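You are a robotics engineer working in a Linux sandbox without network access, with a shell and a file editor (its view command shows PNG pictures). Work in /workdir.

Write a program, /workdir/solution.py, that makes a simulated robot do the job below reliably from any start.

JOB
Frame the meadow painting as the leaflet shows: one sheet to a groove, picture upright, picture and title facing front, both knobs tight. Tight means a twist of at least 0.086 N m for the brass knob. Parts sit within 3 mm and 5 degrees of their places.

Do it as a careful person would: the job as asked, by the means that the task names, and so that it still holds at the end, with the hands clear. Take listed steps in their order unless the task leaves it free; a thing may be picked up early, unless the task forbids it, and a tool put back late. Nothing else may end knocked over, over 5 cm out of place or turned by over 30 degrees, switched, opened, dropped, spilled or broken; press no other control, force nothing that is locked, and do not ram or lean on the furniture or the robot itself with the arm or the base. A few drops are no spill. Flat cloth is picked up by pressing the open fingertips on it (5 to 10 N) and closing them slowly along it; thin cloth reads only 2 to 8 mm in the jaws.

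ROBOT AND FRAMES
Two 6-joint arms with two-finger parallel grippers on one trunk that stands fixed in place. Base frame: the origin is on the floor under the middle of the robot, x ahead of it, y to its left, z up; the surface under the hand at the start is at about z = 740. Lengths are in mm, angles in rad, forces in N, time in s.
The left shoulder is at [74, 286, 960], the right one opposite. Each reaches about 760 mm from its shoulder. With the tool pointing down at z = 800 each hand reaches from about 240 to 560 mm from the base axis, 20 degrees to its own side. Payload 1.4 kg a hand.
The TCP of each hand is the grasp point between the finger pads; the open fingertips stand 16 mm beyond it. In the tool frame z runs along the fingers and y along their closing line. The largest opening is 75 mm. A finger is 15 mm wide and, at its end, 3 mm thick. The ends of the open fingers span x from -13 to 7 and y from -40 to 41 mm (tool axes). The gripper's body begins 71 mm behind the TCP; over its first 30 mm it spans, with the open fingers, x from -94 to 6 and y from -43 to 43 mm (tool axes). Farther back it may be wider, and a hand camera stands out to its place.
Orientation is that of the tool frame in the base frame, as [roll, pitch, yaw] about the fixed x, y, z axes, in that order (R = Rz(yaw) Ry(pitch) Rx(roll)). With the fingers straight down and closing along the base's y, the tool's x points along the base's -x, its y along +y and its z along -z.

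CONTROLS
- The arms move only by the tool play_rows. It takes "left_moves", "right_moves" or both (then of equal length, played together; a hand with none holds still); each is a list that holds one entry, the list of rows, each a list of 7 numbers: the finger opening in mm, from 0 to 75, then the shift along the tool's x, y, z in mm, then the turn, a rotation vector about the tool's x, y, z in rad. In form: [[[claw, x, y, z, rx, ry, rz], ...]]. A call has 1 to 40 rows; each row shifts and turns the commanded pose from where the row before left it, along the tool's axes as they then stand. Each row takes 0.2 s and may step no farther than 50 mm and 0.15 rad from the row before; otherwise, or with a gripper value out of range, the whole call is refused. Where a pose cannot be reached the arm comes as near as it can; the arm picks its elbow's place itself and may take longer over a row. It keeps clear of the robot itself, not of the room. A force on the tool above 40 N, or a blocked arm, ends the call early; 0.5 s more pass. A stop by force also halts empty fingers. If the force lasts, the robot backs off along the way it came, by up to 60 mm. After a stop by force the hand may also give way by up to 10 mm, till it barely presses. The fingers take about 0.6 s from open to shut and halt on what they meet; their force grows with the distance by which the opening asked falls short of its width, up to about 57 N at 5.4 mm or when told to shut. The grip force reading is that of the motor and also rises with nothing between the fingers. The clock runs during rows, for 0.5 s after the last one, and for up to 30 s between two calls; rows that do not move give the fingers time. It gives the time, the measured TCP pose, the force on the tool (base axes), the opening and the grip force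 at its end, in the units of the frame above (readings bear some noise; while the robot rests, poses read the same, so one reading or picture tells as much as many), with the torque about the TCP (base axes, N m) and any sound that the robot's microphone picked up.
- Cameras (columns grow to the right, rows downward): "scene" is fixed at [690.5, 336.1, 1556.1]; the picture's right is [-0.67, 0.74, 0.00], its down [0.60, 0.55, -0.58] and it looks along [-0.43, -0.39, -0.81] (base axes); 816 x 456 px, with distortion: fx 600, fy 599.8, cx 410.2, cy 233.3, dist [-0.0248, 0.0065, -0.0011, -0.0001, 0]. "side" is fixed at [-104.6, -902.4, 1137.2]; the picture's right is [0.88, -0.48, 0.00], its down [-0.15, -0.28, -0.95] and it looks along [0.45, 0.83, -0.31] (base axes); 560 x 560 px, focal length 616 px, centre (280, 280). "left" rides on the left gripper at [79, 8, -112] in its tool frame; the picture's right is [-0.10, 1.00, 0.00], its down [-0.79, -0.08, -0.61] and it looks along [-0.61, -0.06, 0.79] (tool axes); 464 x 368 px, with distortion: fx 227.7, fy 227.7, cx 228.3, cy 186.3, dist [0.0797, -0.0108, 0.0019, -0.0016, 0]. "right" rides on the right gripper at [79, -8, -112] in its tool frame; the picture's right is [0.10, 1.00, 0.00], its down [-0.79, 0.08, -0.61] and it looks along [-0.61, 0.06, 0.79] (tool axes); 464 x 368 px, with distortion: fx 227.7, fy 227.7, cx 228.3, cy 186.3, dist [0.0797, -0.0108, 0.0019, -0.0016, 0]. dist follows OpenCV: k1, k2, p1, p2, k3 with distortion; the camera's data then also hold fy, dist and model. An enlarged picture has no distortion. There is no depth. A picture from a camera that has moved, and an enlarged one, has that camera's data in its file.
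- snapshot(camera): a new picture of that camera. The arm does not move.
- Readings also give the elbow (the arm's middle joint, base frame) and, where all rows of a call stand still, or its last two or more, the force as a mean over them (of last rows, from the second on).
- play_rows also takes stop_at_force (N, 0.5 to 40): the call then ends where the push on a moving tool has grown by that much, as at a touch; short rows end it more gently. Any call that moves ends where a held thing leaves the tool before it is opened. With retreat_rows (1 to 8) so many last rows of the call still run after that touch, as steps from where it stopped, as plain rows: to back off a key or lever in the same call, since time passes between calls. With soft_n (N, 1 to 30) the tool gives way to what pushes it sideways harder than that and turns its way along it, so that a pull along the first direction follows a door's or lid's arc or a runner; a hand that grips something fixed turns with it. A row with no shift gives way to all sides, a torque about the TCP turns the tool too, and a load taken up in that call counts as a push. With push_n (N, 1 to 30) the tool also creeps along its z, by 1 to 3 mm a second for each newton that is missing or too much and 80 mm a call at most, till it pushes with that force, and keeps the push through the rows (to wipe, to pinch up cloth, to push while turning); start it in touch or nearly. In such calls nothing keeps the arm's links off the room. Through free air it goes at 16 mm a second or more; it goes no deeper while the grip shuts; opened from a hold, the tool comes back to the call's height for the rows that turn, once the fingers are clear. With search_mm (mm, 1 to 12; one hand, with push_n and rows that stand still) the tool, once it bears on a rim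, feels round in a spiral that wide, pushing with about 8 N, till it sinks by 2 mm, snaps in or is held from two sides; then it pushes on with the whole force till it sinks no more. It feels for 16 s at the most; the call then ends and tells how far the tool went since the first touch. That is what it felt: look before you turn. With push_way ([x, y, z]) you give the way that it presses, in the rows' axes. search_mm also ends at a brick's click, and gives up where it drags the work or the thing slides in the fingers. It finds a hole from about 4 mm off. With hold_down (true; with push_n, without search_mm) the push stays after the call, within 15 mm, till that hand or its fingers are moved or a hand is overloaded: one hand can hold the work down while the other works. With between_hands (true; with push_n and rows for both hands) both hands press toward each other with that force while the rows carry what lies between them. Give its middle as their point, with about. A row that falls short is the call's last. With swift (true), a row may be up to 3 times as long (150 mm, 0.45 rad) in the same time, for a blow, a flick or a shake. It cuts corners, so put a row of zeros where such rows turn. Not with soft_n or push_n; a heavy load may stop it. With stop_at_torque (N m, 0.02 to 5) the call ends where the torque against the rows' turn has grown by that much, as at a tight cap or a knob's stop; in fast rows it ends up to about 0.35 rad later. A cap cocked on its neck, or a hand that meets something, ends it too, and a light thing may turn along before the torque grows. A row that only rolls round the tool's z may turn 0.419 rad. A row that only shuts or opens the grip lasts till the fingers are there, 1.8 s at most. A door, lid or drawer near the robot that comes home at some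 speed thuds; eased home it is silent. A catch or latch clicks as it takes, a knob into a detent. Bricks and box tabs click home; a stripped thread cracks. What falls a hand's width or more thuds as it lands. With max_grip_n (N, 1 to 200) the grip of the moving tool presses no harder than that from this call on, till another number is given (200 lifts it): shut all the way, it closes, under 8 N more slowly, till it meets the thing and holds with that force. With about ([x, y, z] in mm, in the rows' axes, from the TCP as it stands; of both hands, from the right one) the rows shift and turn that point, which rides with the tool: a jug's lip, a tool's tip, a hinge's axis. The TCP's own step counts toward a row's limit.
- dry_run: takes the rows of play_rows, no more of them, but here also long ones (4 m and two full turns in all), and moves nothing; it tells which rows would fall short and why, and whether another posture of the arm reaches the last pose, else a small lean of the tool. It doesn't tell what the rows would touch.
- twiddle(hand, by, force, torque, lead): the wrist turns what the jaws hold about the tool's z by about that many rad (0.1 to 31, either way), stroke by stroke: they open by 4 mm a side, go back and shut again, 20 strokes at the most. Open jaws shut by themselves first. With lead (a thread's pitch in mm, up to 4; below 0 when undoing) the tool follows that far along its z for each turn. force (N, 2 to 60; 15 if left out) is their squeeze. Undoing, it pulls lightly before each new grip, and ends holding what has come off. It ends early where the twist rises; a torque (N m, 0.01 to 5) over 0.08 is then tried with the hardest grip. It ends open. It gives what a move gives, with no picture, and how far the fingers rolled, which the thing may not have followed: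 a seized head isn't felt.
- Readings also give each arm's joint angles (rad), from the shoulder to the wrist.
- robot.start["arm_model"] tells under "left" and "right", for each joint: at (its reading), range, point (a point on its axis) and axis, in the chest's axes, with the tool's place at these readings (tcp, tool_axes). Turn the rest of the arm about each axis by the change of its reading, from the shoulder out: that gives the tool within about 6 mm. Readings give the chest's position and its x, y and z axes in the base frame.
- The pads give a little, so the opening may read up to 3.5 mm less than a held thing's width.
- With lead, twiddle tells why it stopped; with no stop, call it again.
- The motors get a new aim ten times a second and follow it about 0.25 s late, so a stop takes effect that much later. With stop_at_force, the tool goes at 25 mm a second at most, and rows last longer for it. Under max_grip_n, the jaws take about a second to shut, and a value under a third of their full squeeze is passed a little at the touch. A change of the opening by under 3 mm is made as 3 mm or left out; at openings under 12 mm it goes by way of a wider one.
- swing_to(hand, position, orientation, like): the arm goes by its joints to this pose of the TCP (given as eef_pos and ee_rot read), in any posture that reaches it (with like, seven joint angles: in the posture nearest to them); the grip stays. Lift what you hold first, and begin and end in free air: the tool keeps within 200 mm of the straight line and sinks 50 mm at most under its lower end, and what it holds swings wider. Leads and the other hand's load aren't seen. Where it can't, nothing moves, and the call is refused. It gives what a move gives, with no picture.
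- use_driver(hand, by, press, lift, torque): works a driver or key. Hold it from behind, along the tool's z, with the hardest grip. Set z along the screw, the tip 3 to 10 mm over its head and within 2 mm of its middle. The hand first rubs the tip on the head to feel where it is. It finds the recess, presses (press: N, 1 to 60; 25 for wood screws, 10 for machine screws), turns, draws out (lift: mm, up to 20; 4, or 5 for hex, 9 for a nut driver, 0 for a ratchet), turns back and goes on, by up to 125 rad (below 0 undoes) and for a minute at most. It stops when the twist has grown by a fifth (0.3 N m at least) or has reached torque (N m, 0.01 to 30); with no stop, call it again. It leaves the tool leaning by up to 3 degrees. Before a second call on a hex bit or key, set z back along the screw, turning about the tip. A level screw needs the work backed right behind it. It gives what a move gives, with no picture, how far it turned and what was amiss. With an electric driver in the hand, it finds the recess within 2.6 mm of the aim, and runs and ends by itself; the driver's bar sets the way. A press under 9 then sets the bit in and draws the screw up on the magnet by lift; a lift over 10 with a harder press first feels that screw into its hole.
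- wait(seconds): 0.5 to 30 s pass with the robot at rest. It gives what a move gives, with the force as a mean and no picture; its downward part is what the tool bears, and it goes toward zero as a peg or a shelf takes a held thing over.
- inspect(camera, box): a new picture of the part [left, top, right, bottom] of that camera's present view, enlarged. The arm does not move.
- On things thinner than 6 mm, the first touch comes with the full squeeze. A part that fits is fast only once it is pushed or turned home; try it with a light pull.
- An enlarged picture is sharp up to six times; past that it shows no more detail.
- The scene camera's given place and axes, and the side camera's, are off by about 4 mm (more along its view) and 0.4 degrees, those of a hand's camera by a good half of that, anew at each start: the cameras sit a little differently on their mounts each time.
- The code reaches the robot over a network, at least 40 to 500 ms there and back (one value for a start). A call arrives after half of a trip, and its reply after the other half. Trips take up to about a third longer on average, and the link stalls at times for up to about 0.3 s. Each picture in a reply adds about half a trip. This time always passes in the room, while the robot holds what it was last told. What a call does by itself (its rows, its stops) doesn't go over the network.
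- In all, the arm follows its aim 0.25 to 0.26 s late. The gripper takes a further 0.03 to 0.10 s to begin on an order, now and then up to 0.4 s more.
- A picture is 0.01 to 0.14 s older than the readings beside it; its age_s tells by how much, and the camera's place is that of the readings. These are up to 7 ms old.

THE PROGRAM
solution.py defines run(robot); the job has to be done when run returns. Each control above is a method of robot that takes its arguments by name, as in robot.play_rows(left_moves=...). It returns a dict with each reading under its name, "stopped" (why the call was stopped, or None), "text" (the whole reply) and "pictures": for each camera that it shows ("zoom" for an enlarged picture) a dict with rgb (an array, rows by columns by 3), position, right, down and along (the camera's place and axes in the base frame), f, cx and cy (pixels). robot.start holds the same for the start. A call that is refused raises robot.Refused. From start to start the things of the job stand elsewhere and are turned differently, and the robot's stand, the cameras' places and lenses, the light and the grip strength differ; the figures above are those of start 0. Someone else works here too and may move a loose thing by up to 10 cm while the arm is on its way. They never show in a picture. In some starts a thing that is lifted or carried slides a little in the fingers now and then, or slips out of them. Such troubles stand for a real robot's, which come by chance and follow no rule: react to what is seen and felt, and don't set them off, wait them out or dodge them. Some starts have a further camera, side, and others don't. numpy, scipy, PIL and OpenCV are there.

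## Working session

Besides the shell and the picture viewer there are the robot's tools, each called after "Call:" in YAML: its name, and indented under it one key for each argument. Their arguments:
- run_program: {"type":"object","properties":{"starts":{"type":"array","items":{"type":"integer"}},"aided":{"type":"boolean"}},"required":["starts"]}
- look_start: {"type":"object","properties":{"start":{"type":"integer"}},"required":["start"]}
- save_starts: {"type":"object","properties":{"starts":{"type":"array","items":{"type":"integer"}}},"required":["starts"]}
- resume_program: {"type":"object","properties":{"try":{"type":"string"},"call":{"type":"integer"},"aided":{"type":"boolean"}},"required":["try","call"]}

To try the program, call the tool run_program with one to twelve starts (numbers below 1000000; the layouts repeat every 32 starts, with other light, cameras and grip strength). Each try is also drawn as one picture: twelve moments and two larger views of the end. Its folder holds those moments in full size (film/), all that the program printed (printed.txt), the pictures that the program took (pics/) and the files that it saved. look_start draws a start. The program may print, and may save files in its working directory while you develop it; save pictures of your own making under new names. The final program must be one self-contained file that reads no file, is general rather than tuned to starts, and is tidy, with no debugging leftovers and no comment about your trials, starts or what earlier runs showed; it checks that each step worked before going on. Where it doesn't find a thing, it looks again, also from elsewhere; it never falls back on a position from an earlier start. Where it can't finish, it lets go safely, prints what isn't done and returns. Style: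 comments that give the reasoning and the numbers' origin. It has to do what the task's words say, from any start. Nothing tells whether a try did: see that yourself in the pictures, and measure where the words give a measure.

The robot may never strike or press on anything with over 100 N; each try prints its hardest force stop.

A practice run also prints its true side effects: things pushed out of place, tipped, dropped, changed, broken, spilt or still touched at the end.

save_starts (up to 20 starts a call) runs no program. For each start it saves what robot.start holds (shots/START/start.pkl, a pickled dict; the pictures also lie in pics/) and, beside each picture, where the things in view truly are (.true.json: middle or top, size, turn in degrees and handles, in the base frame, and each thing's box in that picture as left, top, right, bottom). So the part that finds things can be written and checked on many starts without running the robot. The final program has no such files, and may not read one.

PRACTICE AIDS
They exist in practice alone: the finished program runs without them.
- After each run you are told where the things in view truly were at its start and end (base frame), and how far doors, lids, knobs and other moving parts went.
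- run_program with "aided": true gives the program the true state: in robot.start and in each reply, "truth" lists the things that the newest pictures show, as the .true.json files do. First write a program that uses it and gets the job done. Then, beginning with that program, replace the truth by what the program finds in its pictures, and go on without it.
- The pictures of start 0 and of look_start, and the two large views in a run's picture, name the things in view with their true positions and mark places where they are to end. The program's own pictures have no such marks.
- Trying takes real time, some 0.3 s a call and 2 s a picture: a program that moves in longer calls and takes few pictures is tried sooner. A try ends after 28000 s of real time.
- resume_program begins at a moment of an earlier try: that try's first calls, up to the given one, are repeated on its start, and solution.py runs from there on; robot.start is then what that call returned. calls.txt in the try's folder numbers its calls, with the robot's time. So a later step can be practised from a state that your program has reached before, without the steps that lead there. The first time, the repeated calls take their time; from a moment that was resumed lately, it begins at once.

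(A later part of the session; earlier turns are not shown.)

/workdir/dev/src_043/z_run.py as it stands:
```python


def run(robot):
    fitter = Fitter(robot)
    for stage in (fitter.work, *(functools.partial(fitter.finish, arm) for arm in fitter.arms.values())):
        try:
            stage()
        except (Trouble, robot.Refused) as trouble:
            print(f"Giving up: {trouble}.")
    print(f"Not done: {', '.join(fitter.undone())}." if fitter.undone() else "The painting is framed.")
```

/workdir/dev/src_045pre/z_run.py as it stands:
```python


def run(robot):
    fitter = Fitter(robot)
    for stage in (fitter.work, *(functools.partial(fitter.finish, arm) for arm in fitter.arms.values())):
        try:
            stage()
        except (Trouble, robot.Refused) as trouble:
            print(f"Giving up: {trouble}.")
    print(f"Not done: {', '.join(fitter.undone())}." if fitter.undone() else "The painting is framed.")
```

```bash
cd /workdir && cat dev/src/g_worker.py
```

```text
# ---------------------------------------------------------------------------
# Moving and looking
# ---------------------------------------------------------------------------

RAW_HAND, RAW_FIXED = spread(9, 3), spread(8, 0.5)  # the cameras' errors at the start, the arms' own offset included
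HAND_DOUBT = spread(1.1, 0.2)  # twice what the fitted flaws typically leave of a hand's error
FIXED_DOUBT = spread((2, 2, 3), 0.1)  # and what is left of a fixed camera's, once it is set right
DOWN = turn(Y, 180)
PARKED = {"left": shift(235, 400, 1015) @ DOWN, "right": shift(235, -430, 1015) @ DOWN}


def lying(mm, degrees):
    """The doubt about a thing that stands on the table."""
    return spread((mm, mm, 0), (0, 0, degrees))


class Worker(Bench):
    """The bench together with the robot that works on it."""

    def __init__(self, robot):
        super().__init__(robot.start)
        self.robot, self.reply = robot, robot.start
        self.lenses = {camera: Lens(data) for camera, data in robot.start["pictures"].items()}
        self.fixed = [camera for camera in self.lenses if camera not in HANDS]
        self.grasp = {}  # with which each part was last taken
        self.failures = 0  # of the present step

    def note(self, reply):
        self.reply = reply
        for hand, arm in self.arms.items():
            arm.joints, arm.opening = arm.inverse(arm.reading(reply))[0], round(reply[hand + "_gripper_width"])

    def play(self, arm, aims, **limits):
        """Command these poses, a row each."""
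        for first in range(0, len(aims), 40):
            rows, reached = [], arm.aim
            for aim in aims[first:first + 40]:
                # The robot rounds a row to 0.1 mm and 0.01 degrees; counting on from that keeps it from adding up.
                step = untwist(inv(reached) @ aim)
                rows.append([float(arm.claw), *step[:3].round(1).tolist(), *((step[3:] / DEG).round(2) * DEG).tolist()])
                reached = reached @ twist(np.array(rows[-1][1:]))
            self.note(self.robot.play_rows(**{arm.hand + "_moves": [rows]}, **limits))
            arm.aim = reached
            stopped = self.reply["stopped"] or apart(arm.aim, arm.reading(self.reply))[0] > 30 and "it fell short"
            if stopped:
                arm.aim, arm.goal, arm.trim = arm.reading(self.reply), arm.joints, np.zeros(3)
            for each in self.arms.values():
                for name in self.things(each.hand):
                    if each.claw == 0 and not self.grips(each, self.grasp[name]):
                        self.put(name, shift(*self.pose(name)[:2, 3], TABLE_Z) @ rests(SHAPES[name])[0])
                        self.lost.add(name)
                        raise Trouble(f"the {name} slipped out of the {each.hand} hand")
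            if stopped:
                raise Trouble(f"the {arm.hand} hand was stopped: {stopped}")

    def grips(self, arm, grasp):
        """Whether the opening suits this grasp. The pads give by up to 3.5 mm, on a sheet by 1 mm."""
        return max(grasp.widths[0] - 4.5, 0.5) < self.reply[arm.hand + "_gripper_width"] < grasp.widths[0] + 2.5

    def follow(self, arm, postures, stride=32.0, rest=2):
        """Go through the postures in rows of `stride` mm at most, and of 0.13 rad, which is near the limit.

        The arm creeps on by up to a millimetre after a move, so the readings only hold after some rows of rest.
        """
        way = [arm.inverse(arm.aim)[0]]
        for posture in postures:
            fine = arm.forward(np.linspace(way[-1], posture, 9))
            steps = untwist(inv(fine[:-1]) @ fine[1:]) * 8
            rows = max(np.linalg.norm(steps[:, :3], axis=1).max() / stride,
                       np.linalg.norm(steps[:, 3:], axis=1).max() / min(0.13, stride / 100))
            way += list(np.linspace(way[-1], posture, int(rows) + 2)[1:])
        self.play(arm, arm.forward(np.array(way[1:] + way[-1:] * rest)))

    def glide(self, arm, *poses, stride=10.0, strain=0.0, rest=2):
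        """Take the tool along straight lines through these true poses, with the joints commanded on by the strain."""
        way = [arm.pose(arm.goal)]
        for pose in poses:
            far, angle = apart(way[-1], pose)
            count = int(max(far / stride, angle / 7.2)) + 1
            way += [blend(way[-1], pose, (k + 1) / count) for k in range(count)]
        postures = arm.solve(shift(*arm.trim) @ np.array(way[1:]))
        if arm.room(postures).min() < -0.02:
            raise Trouble(f"the {arm.hand} hand cannot reach there")
        arm.goal = arm.solve(poses[-1])[0]
        self.follow(arm, postures + strain, 1.5 * stride, rest)
        for pose in poses:
            loop = [k for k, old in enumerate(arm.trail) if max(apart(old, pose)) < 2]
            arm.trail = arm.trail[:loop[0] + 1] if loop else arm.trail + [pose]

    def retreat(self, arm):
        """Back out by the way that the hand came in."""
        if arm.claw == 0 and arm.opening > 0 and not self.things(arm.hand):
            self.set_claw(arm, min(arm.opening + 8, 75))
        trail, arm.trail, arm.ahead, arm.goal, arm.trim = arm.trail[::-1], [], [], arm.joints, np.zeros(3)
        self.glide(arm, arm.pose(), *trail, stride=5)

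    def settle(self, arm, pose, tolerance, point=(0, 0, 0), run_up=(), rounds=5):
        """Glide to the pose and trim the command till the readings put that point of the tool where it belongs.

        Friction holds the joints back by up to 2 mm against the way they go, so a run-up in the direction of the
        move that follows makes the trim hold good for that move.
        """
        miss = np.zeros(3)
        for _ in range(rounds):
            # The joints stick and slip by about a millimetre, so the whole miss would overshoot.
            arm.trim = np.clip(arm.trim + 0.7 * miss, -10, 10)
            self.glide(arm, *run_up, pose, stride=4)
            miss = carry(pose, point) - carry(arm.pose(), point)
            if np.linalg.norm(miss * (1, 1, 0.5)) < tolerance:  # height matters least
                return
            if np.linalg.norm(miss + arm.trim) > 13:
                raise Trouble(f"something is in the way of the {arm.hand} hand")

    def relax(self, arm):
        """Command the hand to where it is, so that it no longer presses."""
        arm.trim = np.zeros(3)
        self.glide(arm, arm.pose(), stride=4)

    def go(self, arm, posture):
        """Go to a posture round all things, if there is a way."""
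        route = self.path(arm, posture)
        if route is not None:
            arm.slack, arm.trim, arm.goal, arm.trail, arm.ahead = np.eye(4), np.zeros(3), posture, [], []
            # The arm trails its command and would cut corners, so it rests for a row at each.
            self.follow(arm, np.repeat(route[1:], 2, axis=0))
            arm.trail = [arm.pose(posture)]
        return route is not None

    def park(self, arm):
        home = arm.inverse(PARKED[arm.hand])[0]
        return np.abs(home - arm.joints).max() < 0.05 or self.go(arm, home)

    def travel(self, arm, posture):
        """Go to a posture. The other hand is sent home if it is in the way."""
        if not (self.go(arm, posture) or (self.park(self.other(arm)) and self.go(arm, posture))):
            raise Trouble(f"no free way for the {arm.hand} hand")

    def make_way(self, arm, tools):
        """Send the other hand home if it is near any of these poses of the tool."""
        other = self.other(arm)
        postures = arm.solve(np.array(tools))
        if arm.room(postures).min() < 0:
            raise Trouble(f"the {arm.hand} hand cannot reach there")
        middles, radii = self.company(arm, postures)
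        if (between(middles, *self.company(other)) - radii).min() < 25:
            self.park(other)

    def set_claw(self, arm, opening, **limits):
        arm.claw = opening
        self.play(arm, [arm.aim, arm.aim], **limits)

    # Looking -----------------------------------------------------------------

    def lens(self, camera):
        arm = self.arms.get(camera)
        return self.lenses[camera].at(arm.pose() @ arm.camera()) if arm else self.lenses[camera]

    def picture(self, camera, focus=None):
        """A new picture with its true pose, enlarged on the points of the focus if they fill little of it."""
        lens = self.lens(camera)
        pixels = np.array([(0, 0), lens.size]) if focus is None else lens.pixels(carry(inv(lens.pose), focus))
        low, high = np.clip(pixels.min(axis=0) - 8, 0, lens.size), np.clip(pixels.max(axis=0) + 8, 0, lens.size)
        # Past four times, the edges are wider than the fit's reach.
        half = lens.size * np.clip(((high - low) / lens.size).max(), 0.25, 1) / 2
        middle = np.clip((low + high) / 2, half, lens.size - half)
        if half[0] < 0.42 * lens.size[0]:
            box = [int(edge) for edge in (*(middle - half), *(middle + half))]
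            picture = Picture(self.robot.inspect(camera=camera, box=box)["pictures"]["zoom"])
        else:
            picture = Picture(self.robot.snapshot(camera=camera)["pictures"][camera])
        picture.pose = lens.pose
        return picture

    def links(self, name):
        """The chain of a thing or a hand for a view. An arm may slip between views, so each keeps its present pose."""
        chain = self.chain(name)
        return [self.arms[chain[0]].pose(), *chain] if chain[0] in HANDS else chain

    def view(self, camera, lens, names, eye=None):
        """The view of these things through a lens. Unless its chain is given, a hand's camera rides on the hand."""
        eye = eye or ([*self.links(camera), self.arms[camera].camera()] if camera in HANDS else [lens.pose, camera])
        held = [name for hand in HANDS for name in self.things(hand)]
        screens = [(SHAPES[name], self.links(name)) for name in self.known() + held if name not in names]
        for hand, arm in self.arms.items():
            if hand == camera:
                screens.append((hand_shape(arm.opening), eye + [inv(arm.camera())]))
            else:
                middles, radii = arm.balls(arm.joints[None], hand_balls(arm.opening)[-6:])
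                screens.append((Balls(middles[0], radii), []))
                screens.append((hand_shape(arm.opening), self.links(hand) if self.things(hand) else [arm.pose()]))
        return View(lens, eye, {name: (SHAPES[name], self.links(name)) for name in names}, screens)

    def all_poses(self):
        """The poses that the chains name; for a hand, that is its error."""
        return {**self.poses, **dict.fromkeys(HANDS, np.eye(4))}

    def attempt(self, views, doubts):
        """A fit that is yet to be solved, in which the views' cameras are in doubt as well."""
        eyes = {link: FIXED_DOUBT if link in self.fixed else HAND_DOUBT
                for view in views for link in view.camera if isinstance(link, str)}
        return Fit({**dict.fromkeys(eyes, np.eye(4)), **self.all_poses()}, {**eyes, **doubts}, views)

    def match(self, views, doubts):
        """Fit the views' bodies, of which the first is the one that matters most."""
        name, *around = views[0].bodies
        fit = self.attempt(views, doubts).solve(name)
        if fit.support(name) > 0.72 and not fit.misses(*around):
            return fit
        # Things slip and get pushed, so they are also sought farther off; that needs clearly better evidence.
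        wider = Fit(fit.prior, {thing: (5 if thing == name else 3.5) * root for thing, root in fit.free.items()}, views)
        return wider if wider.solve(name).score() > fit.score() + 8 else fit

    def believe(self, fit):
        """Take over the fitted poses, unless the first body, or the others as a whole, are not there."""
        first, *others = fit.bodies
        # A wooden part that has turned still shows half of its edges; so does one in bad light.
        amiss = fit.misses(first, share=0.45 if self.failures % 2 or first in FAINT else 0.62)
        # One that has slid along itself shows all but its ends.
        missing = [first] * bool(amiss or first not in FAINT and fit.least_support(first, credit=4) < 0.33)
        missing += others[:fit.misses(*others)]
        if missing:
            self.lost.update(missing)
            raise Trouble(f"the {missing[-1]} is not where it should be")
        for name in fit.free:
            if name in HANDS:
                arm = self.arms[name]
                arm.slack = rigid(arm.pose() @ fit[name] @ inv(arm.pose()) @ arm.slack)
            elif name in self.poses:
                self.poses[name] = fit[name]

    def look(self, cameras, doubts, focus=None, beside=()):
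        """Correct the doubted things' poses by those cameras that show the first of them, or else by the fixed ones."""
        names = [name for name in dict.fromkeys([*doubts, *beside]) if name in SHAPES]

        def shows(camera):
            view = self.view(camera, self.lens(camera), names[:1], [self.lens(camera).pose])
            view.trace(self.all_poses(), 2)
            return len(view.seen) >= 15

        cameras = list(filter(shows, cameras)) or list(filter(shows, self.fixed))
        views = [self.view(camera, self.picture(camera, focus), names) for camera in cameras]
        if views:
            self.believe(self.match(views, doubts))

    def watch(self, arm, target, cost, limit=np.inf):
        """Take the arm's camera to look at the target from where the cost, a function of its lens, is low."""
        joints, cameras = self.lookouts(arm, target, (170, 400))
        efforts = np.linalg.norm((joints - arm.joints) * LEVERS, axis=1) / 4000
        efforts += np.linalg.norm(target - cameras[:, :3, 3], axis=1) / 400
        pick = np.argsort(efforts + self.random.random(len(efforts)))[:90]
        costs = {k: cost(self.lenses[arm.hand].at(cameras[k])) for k in pick}
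        best = sorted((k for k in pick if costs[k] < limit), key=lambda k: costs[k] + efforts[k])
        return any(self.go(arm, joints[k]) for k in best[:5])

    # Finding the arms' flaws -------------------------------------------------

    def survey(self, views=9):
        """Look at the three large things from postures that differ as much as they can, and fit the flaws to that."""
        bases, sightings = ("foot", "board", "rack"), []
        for arm in self.arms.values():
            self.park(self.other(arm))
            choice = np.concatenate([self.lookouts(arm, self.pose(base)[:3, 3], (210, 380))[0] for base in bases])
            been = [arm.joints]
            while len(been) <= views and len(choice):
                novelty = cdist(choice, been).min(axis=1)
                # The first looks stay close to home, while little is known.
                pick = novelty.argmin() if len(been) == 1 else np.argsort(-novelty)[len(choice) // (4 * len(been))]
                posture, choice = choice[pick], np.delete(choice, pick, axis=0)
                if not self.go(arm, posture):
                    continue
                been.append(posture)
                sightings += self.sight(arm, bases, RAW_HAND / (1 if sum(s[0] is arm for s in sightings) < 6 else 3))
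                self.fit_flaws(bases, sightings)
        return all(sum(s[0] is arm for s in sightings) >= 6 for arm in self.arms.values())

    def family(self, base):
        """A thing and the parts on it that show firm edges; the sheets lean in their slots."""
        return [base] + [name for name in self.things(base) if name not in SHEETS]

    def sight(self, arm, bases, doubt):
        """For each large thing in a new picture: arm, joints, its name, the camera's pose from it, and a weight."""
        picture, sightings = self.picture(arm.hand), []
        view = self.view(arm.hand, picture, [name for base in bases for name in self.family(base)])
        whole = Fit(self.all_poses(), {arm.hand: doubt, **dict.fromkeys(bases, lying(2, 0.7))}, [view]).solve()
        for base in bases:
            views = [self.view(arm.hand, picture, self.family(base))]
            fit = Fit(whole.poses(), {arm.hand: spread(5, 1.5)}, views).refine(views, self.family(base))
            if sum(fit.count.values()) > 45 and fit.support(base) > 0.4:
                covariance = fit.root(arm.hand) @ fit.root(arm.hand).T + spread(0.3, 0.07) ** 2
                sightings.append((arm, arm.joints, base, inv(fit[base]) @ arm.pose() @ fit[arm.hand] @ arm.camera(),
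                                  np.linalg.inv(np.linalg.cholesky(covariance))))
        return sightings

    def fit_flaws(self, bases, sightings):
        """Least squares on both arms' flaws and the places of the large things."""
        if not sightings:
            return
        size, loose = FLAWS.size, lying(8, 3)[:, [0, 1, 5]]

        def unpack(z):
            flaws, moves = FLAWS + FLAW_SPREAD * z[:2 * size].reshape(2, *FLAWS.shape), z[2 * size:].reshape(-1, 3)
            poses = {base: self.poses[base] @ twist(loose @ move) for base, move in zip(bases, moves)}
            return dict(zip(HANDS, flaws)), poses

        def misses(z):
            (flaws, poses), found = unpack(z), [z]
            for hand, arm in self.arms.items():
                mine = [s[1:] for s in sightings if s[0] is arm]
                if mine:
                    joints, names, cameras, weights = zip(*mine)
                    eye, tools = arm.eye @ twist(flaws[hand][4]), arm.model(np.array(joints), flaws[hand])
                    seen = np.array([poses[name] for name in names]) @ np.array(cameras) @ inv(eye)
                    miss = np.einsum("nij,nj->ni", weights, untwist(inv(seen) @ tools))
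                    # A wrong sighting, or one of a thing that was moved, loses its say.
                    found.append((miss / (1 + (miss ** 2).sum(axis=1, keepdims=True) / 15) ** 0.35).ravel())
            return np.concatenate(found)

        known = [(arm.flaws - FLAWS) / np.where(FLAW_SPREAD > 0, FLAW_SPREAD, 1) for arm in self.arms.values()]
        flaws, poses = unpack(least_squares(misses, np.r_[np.ravel(known), np.zeros(3 * len(bases))], max_nfev=12).x)
        self.poses.update(poses)
        for hand, arm in self.arms.items():
            arm.flaws = flaws[hand]
```

```bash
cd /workdir && sed -n 1,290p dev/src/i_job.py
```

```text
# ---------------------------------------------------------------------------
# Taking, handing over and fitting the parts
# ---------------------------------------------------------------------------

AWAY = shift(z=-BACK_OFF)
# The play of the parts in the frame. An upright has 0.4 mm in its mortise, and tilts at a touch.
PLAY = {**dict.fromkeys(POSTS, spread((0.3, 0.3, 0.15), (0.6, 0.5, 1))), "bottom rail": spread(0.3, 0.2),
        "top rail": spread((1, 1, 0.3), (0.3, 0.5, 0.5))}
# How far from its seat a part may be when it has been let go.
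LEEWAY = {**dict.fromkeys(SEATS, spread((1, 1, 1.5), 0.7)), "bottom rail": spread((1.5, 0.5, 1.5), (0.5, 6, 0.7)),
          **dict.fromkeys(SHEETS, spread((0.4, 0.6, 4), (0.7, 0.2, 0.3)))}
TIGHT = 0.086  # N m
# On a knob the pads slip at 0.0055 N m for each newton of grip: the light grip gives 0.07 N m, the first firm one 0.2.
LIGHT_GRIP, FIRM_GRIPS = 12, [36] * 8 + [45] * 4 + [200] * 4


def vagueness(information):
    """The doubt in mm that this information leaves about some spots. Their height matters least."""
    return np.sqrt(np.einsum("sii,i->s", np.linalg.inv(information + np.eye(3) / 3 ** 2), [1, 1, 0.25]).mean())


class Fitter(Seeker):

    def __init__(self, robot):
        super().__init__(robot)
        self.tight = set()  # the knobs that have been tightened

    def hold(self, name):
        """The present hold on a part, as a list of one grasp."""
        return Grasps(inv(self.poses[name]), self.grasp[name].widths, 0, self.grasp[name].fits)

    def loose(self, name):
        """The doubts about a part that is not in a hand, and about what it stands on."""
        holder = self.holder[name]
        if holder is None:
            return {name: lying(2.5, 1) if name == "foot" else spread(2, 2)}
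        if name in SHEETS:
            # The fingers set a sheet upright as they shut, so its lean does not matter.
            return {holder: lying(2, 0.6)}
        return {name: PLAY[name] if name in POSTS else lying(2, 2), holder: lying(2, 0.6)}

    def take(self, arm, name, grasp):
        tool, width = grasp.tools[0], grasp.widths[0]
        start = self.pose(name) @ tool
        self.make_way(arm, [start @ AWAY, start, shift(z=LIFT) @ start])
        self.set_claw(arm, open_width(name, width))
        self.travel(arm, arm.solve(start @ AWAY)[0])
        holder, focus = self.holder[name], around(carry(self.pose(name), SHAPES[name].corners), 20)
        self.look([arm.hand], self.loose(name), focus, self.family(holder) if holder else ())
        self.close_on(arm, name, grasp)
        if name != "foot":
            arm.trail = [shift(z=LIFT) @ arm.pose(arm.goal)]
            self.glide(arm, *arm.trail, stride=5)

    def close_on(self, arm, name, grasp):
        target = self.pose(name) @ grasp.tools[0]
        self.settle(arm, target @ shift(z=-0.8 * BACK_OFF), 1.5, run_up=[target @ AWAY])
        self.settle(arm, target, 1.0, rounds=3)
        pose = self.pose(name)
        self.set_claw(arm, 0, max_grip_n=200)
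        if not self.grips(arm, grasp):
            self.lost |= set() if self.holder[name] in HANDS else set(self.loose(name))
            raise Trouble(f"the {arm.hand} hand missed the {name}")
        # The pads centre the part between them and turn its faces their way.
        tool = grasp.tools[0]
        off = untwist(inv(arm.pose()) @ pose @ tool) * (1, 0, 1, 0, 1, 0)
        face = Y if name in KNOBS else tool[:3, 1].round() @ tool[:3, :3]
        self.put(name, twist(off) @ shift(z=16) @ frame(rot(np.cross(face, Y))) @ shift(z=-16) @ inv(tool), arm.hand)
        self.grasp[name], arm.trail = grasp, []

    def let_go(self, arm, name, holder, room=75):
        pose, width = self.pose(name), self.grasp[name].widths[0]
        self.set_claw(arm, min(open_width(name, width), width + room))
        self.put(name, pose if holder is None else inv(self.pose(holder)) @ pose, holder)
        self.back_off(arm)

    def back_off(self, arm):
        arm.trail, arm.ahead = [arm.pose(arm.goal) @ AWAY], []
        self.glide(arm, *arm.trail, stride=6)

    def hand_over(self, giver, name, grasp, pose):
        taker = self.other(giver)
        self.travel(giver, giver.solve(pose @ inv(self.poses[name]))[0])
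        self.set_claw(taker, open_width(name, grasp.widths[0]))
        self.travel(taker, taker.solve(self.pose(name) @ grasp.tools[0] @ AWAY)[0])
        self.look(HANDS, {name: self.slide(name), giver.hand: HAND_DOUBT})
        width = self.grasp[name].widths[0]
        self.close_on(taker, name, grasp)
        self.set_claw(giver, open_width(name, width))
        self.back_off(giver)

    # Fitting -----------------------------------------------------------------

    def site(self, name, side=0):
        """The foot's pose. For what goes on the uprights, it is turned and shifted as their tops are, or one side's."""
        foot, seat = self.pose("foot"), SEATS[name]
        if not seat[2, 3]:
            return foot
        side = np.sign(seat[1, 3]) or side
        tops = np.array([carry(self.poses[post], (0, 0, seat[2, 3] + DEPTHS[name])) for post in POSTS])
        middle, across = (1 - side, 1 + side) @ tops / 2, np.arctan2(*(tops[1] - tops[0])[:2]) / DEG
        return foot @ level(*middle[:2], 0, -across) @ shift(-FRAME_X, -side * POST_Y)

    def framework(self, name, doubt):
        """This doubt about a part, and the doubts about the foot and the other wooden parts on it."""
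        for post in set(POSTS) & set(self.things("foot")):
            # Left alone an upright settles, so what was last seen of its tilt only counts in part.
            self.poses[post] = blend(SEATS[post], self.poses[post], 0.6)
        others = [part for part in self.things("foot") if part in PLAY and part != name]
        return {name: doubt, "foot": lying(1.2, 0.4), **{part: PLAY[part] for part in others}}

    def measure(self, arm, name):
        """Fit the held part and the frame. The free hand looks from new sides till no direction is left in doubt."""
        observer, doubts = self.other(arm), self.framework(name, self.slide(name))
        spots, views, known, fit = carry(self.pose(name), SPOTS[name]), [], np.zeros((1, 3, 3)), None

        def promise(camera, lens):
            return self.view(camera, lens, list(doubts), [lens.pose]).insight(self.all_poses(), name, spots)

        def shoot(camera):
            picture = self.picture(camera, around(spots, 26))
            # The observer may move on, so each of its pictures has an error of its own.
            eye = [picture.pose, f"picture {len(views)}"] if camera == observer.hand else None
            views.append(self.view(camera, picture, list(doubts), eye))

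        for camera in (arm.hand, observer.hand, *self.fixed):
            told = promise(camera, self.lens(camera))
            if np.einsum("sii->s", told).max() > 3:  # a fifth of what a good view tells
                shoot(camera)
                known = known + told
        for _ in range(3):
            # Two good views that are 40 degrees apart leave 0.8 mm.
            if vagueness(known) > (0.55 if self.failures else 0.8) and self.watch(
                    observer, spots.mean(axis=0), lambda lens: 4 * vagueness(known + promise(observer.hand, lens)),
                    limit=4 * 0.85 * vagueness(known)):
                shoot(observer.hand)
            elif fit:
                break
            if not views:
                raise Trouble(f"no camera can see the {name}")
            fit = self.match(views, {**doubts, arm.hand: HAND_DOUBT})
            known = sum(view.insight(fit.poses(), name, spots, found=True) for view in views)
        self.believe(fit)

    def tools(self, name, poses, side=0):
        """The tool's poses at which the held part has these poses in the frame of its site."""
        return self.site(name, side) @ np.array(poses) @ inv(self.poses[name])

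    def steer(self, arm, name, *poses, side=0, stride=2):
        self.glide(arm, *self.tools(name, poses, side), stride=stride)

    def aim_at(self, arm, name, start, pose, point, side=0, check=None):
        """Come from the start and bring that point of the part to where it is at this pose, as the cameras see it."""
        onward, miss = unit(pose[:3, 3] - start[:3, 3]), np.inf
        for _ in range(4):
            first, last = self.tools(name, [start, pose], side)
            self.settle(arm, last, 0.7, carry(self.poses[name], point), [first])
            if np.linalg.norm(miss) < 2:  # so small a correction needs no new look
                return
            self.measure(arm, name)
            if check:
                check()
            miss = carry(inv(self.site(name, side)) @ self.pose(name), point) - carry(pose, point)
            if np.linalg.norm(np.cross(miss, onward)) < 0.8 and abs(miss @ onward) < 1.5:
                return

    def lag(self, arm, onward):
        """How far the hand stays short of where it was sent, along a direction in the foot's frame."""
        return (arm.pose(arm.goal) - arm.pose())[:3, 3] @ self.pose("foot")[:3, :3] @ onward

    def above(self, name):
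        """Height of a part over its seat."""
        return (inv(self.pose("foot")) @ self.pose(name))[2, 3] - SEATS[name][2, 3]

    def wiggle(self, arm, name, pose, radius):
        """Bear down with 3 N on a part that is stuck at this pose, and work it round in a circle."""
        # A command that simply lay deeper would push the part aside by more than half as much as down.
        strain = arm.strain(carry(self.poses[name], np.mean(SPOTS[name], axis=0)), -3 * Z)
        circle = [shift(*rot(k * Z) @ X * radius) @ pose for k in range(7)]
        self.glide(arm, *self.tools(name, [pose, *circle, pose]), stride=2, strain=strain)

    def insert(self, arm, name, way):
        """Lower a part with tenons or holes into its seat. Their tapers catch it from 1.7 mm off."""
        depth, seat = DEPTHS[name], shift(z=SEATS[name][2, 3] - way[-1][2, 3]) @ way[-1]

        def make_sure(engaged):
            # A part that is in after all would lift the frame, so it takes a look to say that it is not.
            if self.above(name) > depth - engaged:
                self.measure(arm, name)
            if self.above(name) > depth - engaged:
                raise Trouble(f"the {name} did not go in")

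        self.steer(arm, name, shift(z=depth + 10) @ seat, stride=6)
        self.aim_at(arm, name, shift(z=depth + 10) @ seat, shift(z=depth + 3) @ seat, np.mean(SPOTS[name], axis=0))
        self.steer(arm, name, shift(z=depth - 4.5) @ seat)
        if self.above(name) > depth - 2.5:
            self.wiggle(arm, name, shift(z=depth - 1.5) @ seat, 2.5)
        make_sure(1.7)
        if name not in KNOBS:
            self.steer(arm, name, shift(z=-2) @ seat, stride=2.5)
            if self.above(name) > 1:
                self.wiggle(arm, name, shift(z=-1) @ seat, 2)
            make_sure(4.5)  # from there on it cannot topple
        self.steer(arm, name, shift(z=-1) @ way[-1])

    def thread(self, arm, name, mouth, gate, width):
        """Get a part in between the uprights, where it has 1 mm of room a side at most.

        Tipped by 5 degrees, it goes in by one corner; that pushes its upright aside to make room for the other. At
        the pose `mouth` the part's leading edge lies along the y of the `gate`, and it goes on against the gate's z.
        """
        def tipped(side, out, height, degrees=5):
            pivot = gate @ shift(0, side * width / 2)
            return pivot @ shift(0, side * out, height) @ turn(X, -degrees * side) @ inv(pivot) @ mouth

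        def corner(side):
            return carry(inv(mouth) @ gate, (0, side * width / 2, 0))

        def advance(pose, side):
            self.steer(arm, name, pose, side=side)
            if self.lag(arm, -gate[:3, 2]) > 3.8:  # friction alone makes up to 2 mm
                raise Trouble(f"a corner of the {name} met an upright")

        def check(side, depth):
            post = POSTS[side > 0]
            across, _, height = carry(inv(self.pose(post) @ inv(SEATS[post]) @ gate) @ self.pose(name), corner(side))
            if height > -depth or name in SHEETS and abs(across) > GROOVE_PITCH / 2:
                raise Trouble(f"a corner of the {name} missed its way")

        side = max((-1, 1), key=lambda side: arm.room(arm.solve(self.tools(name, [tipped(side, -2.5, 4)])))[0])
        self.steer(arm, name, tipped(side, 0, 12, 0), stride=10)
        self.aim_at(arm, name, tipped(side, -2.5, 11), tipped(side, -2.5, 4), corner(side), side)
        advance(tipped(side, -2.5, -4.5), side)
        self.aim_at(arm, name, tipped(side, 1.5, -3), tipped(side, 1.5, -6), corner(-side), -side,
                    check=lambda: check(side, 2.5))
        advance(tipped(side, 1.5, -14.5), -side)
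        self.steer(arm, name, tipped(side, 1, -20, 1))
        self.measure(arm, name)
        check(side, 10)
        check(-side, 10)

    def fit_sheet(self, arm, name, way):
        mouth = shift(z=DEPTHS[name]) @ SEATS[name]
        self.thread(arm, name, mouth, mouth, SHEET_WIDTH)
        tips = carry(self.tools(name, way[-1]), [(-6, 0, 16), (6, 0, 16)])[:, 2].min()
        # However the sheet sits in the fingers, their tips stop just above the sheets that are in.
        end = shift(z=FOOT_Z + RAIL_FLOOR + SHEET_HEIGHT + 3.5 - tips) @ way[-1]
        self.steer(arm, name, shift(z=-30) @ mouth, end, stride=7)

    def fit_rail(self, arm, name, way):
        corners = carry(way[1], SHAPES[name].corners)
        lead = corners[corners[:, 0].argmax()]
        gate = shift(FRAME_X - 16, 0, lead[2]) @ turn(Y, -90)
        self.thread(arm, name, shift(FRAME_X - 16 - lead[0]) @ way[1], gate, RAIL_LENGTH)
        self.steer(arm, name, way[1], shift(z=12) @ way[-1], stride=3)
        self.aim_at(arm, name, shift(z=12) @ way[-1], shift(z=5) @ way[-1], (0, 0, -RAIL_TENON))
        self.steer(arm, name, shift(z=-1) @ way[-1])
        self.set_claw(arm, open_width(name, 32))
        # The front finger follows the rail up to where its front face belongs, which pushes the tenon into the slot.
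        # Meanwhile the hand leans farther, or it would meet an upright and tip the frame.
        tool = inv(self.pose("foot")) @ arm.pose()
        tip = min(carry(tool, [(0, side * arm.opening / 2, 16) for side in (-1, 1)]), key=lambda tip: tip[0])
        self.glide(arm, *(self.pose("foot") @ shift(x, tip[1], 7) @ turn(Y, -more) @ shift(*-tip) @ tool
                          for x, more in ((tip[0] + 2, 2), (FRAME_X - 14, 9))), stride=1.5)

    def fit_part(self, arm, name):
        way = ways(name)[self.fitting(arm, name, self.hold(name))[:, 0].argmax()]
        tools = self.tools(name, way)
        tools = np.r_[tools, tools[-1:] @ AWAY]
        self.make_way(arm, tools)
        self.travel(arm, arm.solve(tools[0])[0])
        arm.ahead = arm.solve(tools)
        self.measure(arm, name)
        (self.fit_sheet if name in SHEETS else self.fit_rail if name == "bottom rail" else self.insert)(arm, name, way)
        self.let_go(arm, name, "foot", 14)
        self.check(name)
        if name not in PRESSES and not self.seated(name):
            self.lost.add(name)  # it may be the wrong way round, which takes a closer look to tell
            raise Trouble(f"the {name} does not sit right")

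    def check(self, name):
        """See how a part sits that should now be in its seat."""
        self.poses[name] = shift(z=THREAD * (name in KNOBS)) @ SEATS[name]
        focus = around(carry(self.pose(name), SHAPES[name].corners), 12)
        self.look(self.lenses, self.framework(name, LEEWAY[name]), focus)

    def press(self, name):
        """Press a part home with shut fingertips: from 7 mm past its seat, the soft arm does so with about 4 N."""
```

```bash
cd /workdir && sed -n 291,560p dev/src/i_job.py; cat dev/src/z_run.py
```

```text
        way = np.array([shift(z=z) @ SEATS[name] for z in (-7, 0, max(self.above(name), 0) + 10)])
        eases = {arm: self.ease(arm, name, self.pose("foot") @ way[1:], PRESSES[name]) for arm in self.arms.values()}
        ease, arm, push = self.choose(PRESSES[name], eases)
        if ease <= 0:
            raise Trouble(f"no hand can press the {name} home")
        end, _, start = self.pose("foot") @ way @ push.tools[0]
        self.make_way(arm, [start @ AWAY, start, end])
        self.set_claw(arm, 0)
        self.travel(arm, arm.solve(start @ AWAY)[0])
        self.look([arm.hand], {"foot": lying(1.2, 0.4)}, beside=POSTS)
        end, _, start = self.pose("foot") @ way @ push.tools[0]
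        self.settle(arm, start, 1)
        self.glide(arm, end, stride=3)
        self.retreat(arm)
        self.set_claw(arm, 40)
        self.check(name)

    # The knobs ---------------------------------------------------------------

    def knob_gap(self, arm, name):
        """Look at a knob on its stud; how far it stands above the top rail."""
        doubts = {name: spread((0.3, 0.3, 1), (0.5, 0.5, 0)), "foot": lying(2, 0.7)}
        self.look([arm.hand], doubts, carry(self.pose(name), 3 * BEADS[name]), ["top rail"])
        return self.poses[name][2, 3] - self.poses["top rail"][2, 3] - TOP_HEIGHT

    def screw(self, name):
        """Run a knob down with a grip so light that it slips at the stop; then tighten it with a firmer one."""
        length, arm, grasp = self.stroke(name)
        if length < 40:
            raise Trouble(f"no hand can turn the {name}")
        wide = open_width(name, grasp.widths[0])

        def tool(degrees):
            # Toward the end the fingertips stay up, clear of the rail.
            spot = shift(*self.poses[name][:2, 3], max(self.poses[name][2, 3] - 0.5, TOP_Z + 2))
            return self.pose("foot") @ spot @ turn(Z, -degrees) @ grasp.tools[0]

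        def swing(start, end):
            self.glide(arm, *map(tool, np.linspace(start, end, int(abs(end - start) / 7) + 2)[1:]), rest=0)

        def centre():
            gap = self.knob_gap(arm, name)
            self.settle(arm, tool(0), 1.2)
            return gap

        def work(grip, ends):
            """Turn on to each of these angles with this grip, or with none; the mean torque read at them."""
            if grip:
                self.set_claw(arm, 0, max_grip_n=grip)
                if not self.grips(arm, grasp):
                    raise Trouble(f"the {arm.hand} hand missed the {name}")
            torques = []
            for start, end in zip((0, *ends), ends):
                swing(start, end)
                torques.append(self.reply[arm.hand + "_ft_torque"][2])
            self.set_claw(arm, wide)
            swing(ends[-1], 0)
            return np.mean(torques)

        self.make_way(arm, [tool(0) @ AWAY, *map(tool, range(0, length + 1, 30))])
        self.set_claw(arm, wide)
        self.travel(arm, arm.solve(tool(0) @ AWAY)[0])
        self.knob_gap(arm, name)
        self.settle(arm, tool(0) @ shift(z=-15), 1.2)
        self.settle(arm, tool(0), 1.2)
        gaps = [np.inf, centre()]
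        # The gap is seen to about 0.4 mm, so a small one that no longer shrinks also means that the knob is down.
        while gaps[-1] > 0.35 and not gaps[-2] - 0.25 < gaps[-1] < 1.2:
            if len(gaps) > 12:
                raise Trouble(f"the {name} does not run down")
            for _ in range(int(min(gaps[-1] + 0.2, 1.2) / PITCH * 360 / length) + 1):
                work(LIGHT_GRIP, [length])
            gaps.append(centre())
        # Short strokes, since this twist is nearly enough to turn the frame. The joints' friction is taken off it.
        ends, twists = range(7, 43, 7), [0.0]
        friction = work(0, ends)
        for grip in FIRM_GRIPS:
            twists.append(work(grip, ends) - friction)
            if min(twists[-2:]) > TIGHT + 0.03:
                self.tight.add(name)
                return self.back_off(arm)
            centre()
        raise Trouble(f"the {name} does not get tight")

    # Making ready ------------------------------------------------------------

    def foot_goal(self):
        """The place nearest to the handiest one that the foot can slide to, clear of all things."""
        foot, others = self.pose("foot"), [name for name in self.things(None) if name != "foot"]

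        def room(poses):
            beads = carry(poses, BEADS["foot"])
            return np.array([SHAPES[name].gap(carry(inv(self.pose(name)), beads)).min(axis=-1) for name in others])

        goals = [level(x, foot[1, 3] + y, FOOT_Z, angle)
                 for x in range(380, 560, 10) for y in range(-40, 41, 10) for angle in range(-12, 13, 4)]
        need = np.minimum(room(foot[None]) - 1, 14)  # it ends up to 6 mm from where it is sent
        for goal in sorted(goals, key=lambda goal: unhandy(goal) + apart(goal, foot)[0] / 200):
            if (room(np.array([blend(foot, goal, part) for part in (1, 0.8, 0.6, 0.4, 0.2)])) > need).all():
                return goal
        return foot

    def draw_foot(self):
        """Slide the foot to a handier place, lifted just enough to take most of its weight."""
        goal = self.foot_goal()
        if unhandy(self.pose("foot")) < max(unhandy(goal) + 0.5, 1):
            return
        way = [shift(z=2) @ blend(self.pose("foot"), goal, part) for part in (0, 0.25, 0.5, 0.75, 1)]
        eases = {arm: np.minimum(self.taking(arm, "foot"), self.ease(arm, "foot", way, GRASPS["foot"]))
                 for arm in self.arms.values()}
        ease, arm, grasp = self.choose(GRASPS["foot"], eases)
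        if ease <= 0:
            return
        self.take(arm, "foot", grasp)
        hold = inv(self.poses["foot"])
        # Under the foot's weight the hand sags by about 6 mm, and friction holds it back by about as much.
        beyond = shift(*5 * unit(goal[:3, 3] - self.pose("foot")[:3, 3])) @ goal @ hold
        self.glide(arm, shift(z=10) @ arm.pose(arm.goal), shift(z=10) @ beyond, beyond, stride=4)
        self.leave_foot(arm)
        self.look([arm.hand], {"foot": lying(3, 2)})

    def leave_foot(self, arm):
        self.relax(arm)
        self.let_go(arm, "foot", None)
        self.put("foot", level(*self.pose("foot")[:2, 3], FOOT_Z, heading(self.pose("foot"))))

    def fetch_early(self, name):
        """Stand a part at a handier place if it could not be taken well once the frame is up."""
        if self.holder[name] not in HANDS:
            later = self.finished(name).first_hold(name)[0]
            if later > GOOD - 0.15:
                return
            plans = [(*self.stopover(name, arm, GRASPS[name], self.taking(arm, name)), arm)
                     for arm in self.arms.values()]
            ease, hold, _, arm = max(plans, key=lambda plan: plan[0])
            if ease <= max(later, 0):
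                return
            self.take(arm, name, hold)
        arm = self.arms[self.holder[name]]
        ease, _, pose = self.stopover(name, arm, self.hold(name), np.ones(1))
        if ease <= 0:
            raise Trouble(f"there is no place for the {name}")
        self.set_down(arm, name, pose)

    def set_down(self, arm, name, pose):
        tool = pose @ inv(self.poses[name])
        self.make_way(arm, [shift(z=LIFT) @ tool, tool, tool @ AWAY])
        self.travel(arm, arm.solve(shift(z=LIFT) @ tool)[0])
        self.look([arm.hand], {name: self.slide(name)})
        tool = pose @ inv(self.poses[name])
        self.settle(arm, shift(z=5) @ tool, 1)
        self.glide(arm, shift(z=-1.5) @ tool, stride=2)
        self.let_go(arm, name, None)
        self.put(name, pose)
        self.locate(name)  # it may have toppled

    # The whole job -----------------------------------------------------------

    def seated(self, name):
        """Whether a part was last seen in its place; a knob may still be at the top of its thread."""
        if self.holder.get(name) != "foot" or name in self.lost:
            return False
        if name in KNOBS:
            return np.linalg.norm(self.poses[name][:3, 3] - SEATS[name][:3, 3]) < THREAD + 2
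        ways_round = [SEATS[name]] + [SEATS[name] @ FLIP] * name.endswith("rail")
        far, angle = np.min([apart(self.poses[name], way) for way in ways_round], axis=0)
        # The top rail goes along with the uprights' tilt.
        return far < (5 if name == "top rail" else 2.2) and abs(self.above(name)) < 2.2 and angle < 3.5

    def bring(self, name):
        """Get a part into its place, changing the grip on the way as often as it takes."""
        for _ in range(8):
            if self.seated(name):
                return self.screw(name) if name in KNOBS else None
            if self.holder[name] == "foot" and name in PRESSES:
                self.press(name)
            elif self.holder[name] not in HANDS:
                ease, arm, grasp = self.first_hold(name)
                if ease <= 0:
                    raise Trouble(f"there is no way to take the {name}")
                self.take(arm, name, grasp)
            else:
                self.pass_on(self.arms[self.holder[name]], name)
        raise Trouble(f"the {name} does not stay in its place")

    def pass_on(self, arm, name):
        """Fit a held part if that is easy from this hold, else hand it over or set it down."""
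        hold = self.hold(name)
        direct = self.fitting(arm, name, hold).max()
        plans = [(direct + 0.15, functools.partial(self.fit_part, arm, name))]
        for change, enough in self.changes(name, bool(hold.fits[0]) or name in SMALL):
            # Anything but a plain hand-over takes two more grips, so it has to be clearly needed.
            if max(ease for ease, _ in plans) < min(enough, GOOD - 0.15 * (change != self.meeting)):
                ease, _, *plan = change(name, arm, hold, np.ones(1))
                step = self.set_down if change == self.stopover else self.hand_over
                plans.append((ease, functools.partial(step, arm, name, *plan)))
        ease, step = max(plans, key=lambda plan: plan[0])
        if ease <= 0:
            raise Trouble(f"there is no way to fit the {name}")
        step()

    def withdraw(self, arm):
        """Back a hand out of whatever it was doing."""
        if "foot" in self.things(arm.hand):
            self.leave_foot(arm)
        for held in self.things(arm.hand):
            if arm.claw > 0:
                self.let_go(arm, held, None)
        self.retreat(arm)

    def persist(self, step, *arguments, tries=10):
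        """Do a step, once all things are found. After a mishap, get the hands clear and begin it anew."""
        for self.failures in range(tries):
            try:
                for arm in self.arms.values() if self.failures else ():
                    self.withdraw(arm)
                for name in SHAPES:  # the large things come first
                    if name in self.lost:
                        self.locate(name)
                return step(*arguments)
            except (Trouble, self.robot.Refused, ValueError) as trouble:  # the last is numpy's, where nothing fits
                print(f"Trouble: {trouble}.")
        raise Trouble(f"{tries} tries at one step have failed")

    def work(self):
        self.explore()
        self.persist(self.draw_foot)
        self.persist(self.fetch_early, "title block")
        for name in SEATS:
            self.persist(self.bring, name)

    def undone(self):
        return [name for name in SEATS if not self.seated(name) or name in KNOBS and name not in self.tight]

    def put_away(self, arm, name):
        """Stand a held part back where it is kept, or else on any free spot."""
        hold = self.hold(name)
        homes = [self.pose(holder) @ pose for holder, pose in self.berths(name) if holder != "foot"]
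        homes = [pose for pose in homes if self.taking(arm, name, pose, hold)[0] > 0 and self.room_for(name, pose)]
        pose = homes[0] if homes else self.stopover(name, arm, hold, np.ones(1))[2]
        if pose is None:
            raise Trouble(f"there is no place for the {name}")
        self.set_down(arm, name, pose)

    def finish(self, arm):
        """Leave a hand empty and clear of everything."""
        self.withdraw(arm)
        for name in self.things(arm.hand):
            self.put_away(arm, name)
        self.park(arm)


def unhandy(foot):
    """How far a pose of the foot is from where both hands reach all of the frame; up to 1 is good enough."""
    x, y = foot[:2, 3]
    return max((432 - x) / 14, (x - 432) / 30) + max(abs(y) - 60, 0) / 150 + abs(heading(foot)) / 14


def succeeds(step, *arguments):
    """Whatever goes wrong in a step, the hands still have to let go afterwards."""
    try:
        step(*arguments)
    except Exception as trouble:
        print(f"Stopped: {trouble}.")
        return False
    return True


def run(robot):
    fitter = Fitter(robot)
    succeeds(fitter.work)
    for arm in fitter.arms.values():
        if not any(succeeds(fitter.finish, arm) for _ in range(3)):
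            print(f"The {arm.hand} hand is not clear.")
    print(f"Not done: {', '.join(fitter.undone())}." if fitter.undone() else "The painting is framed.")
```

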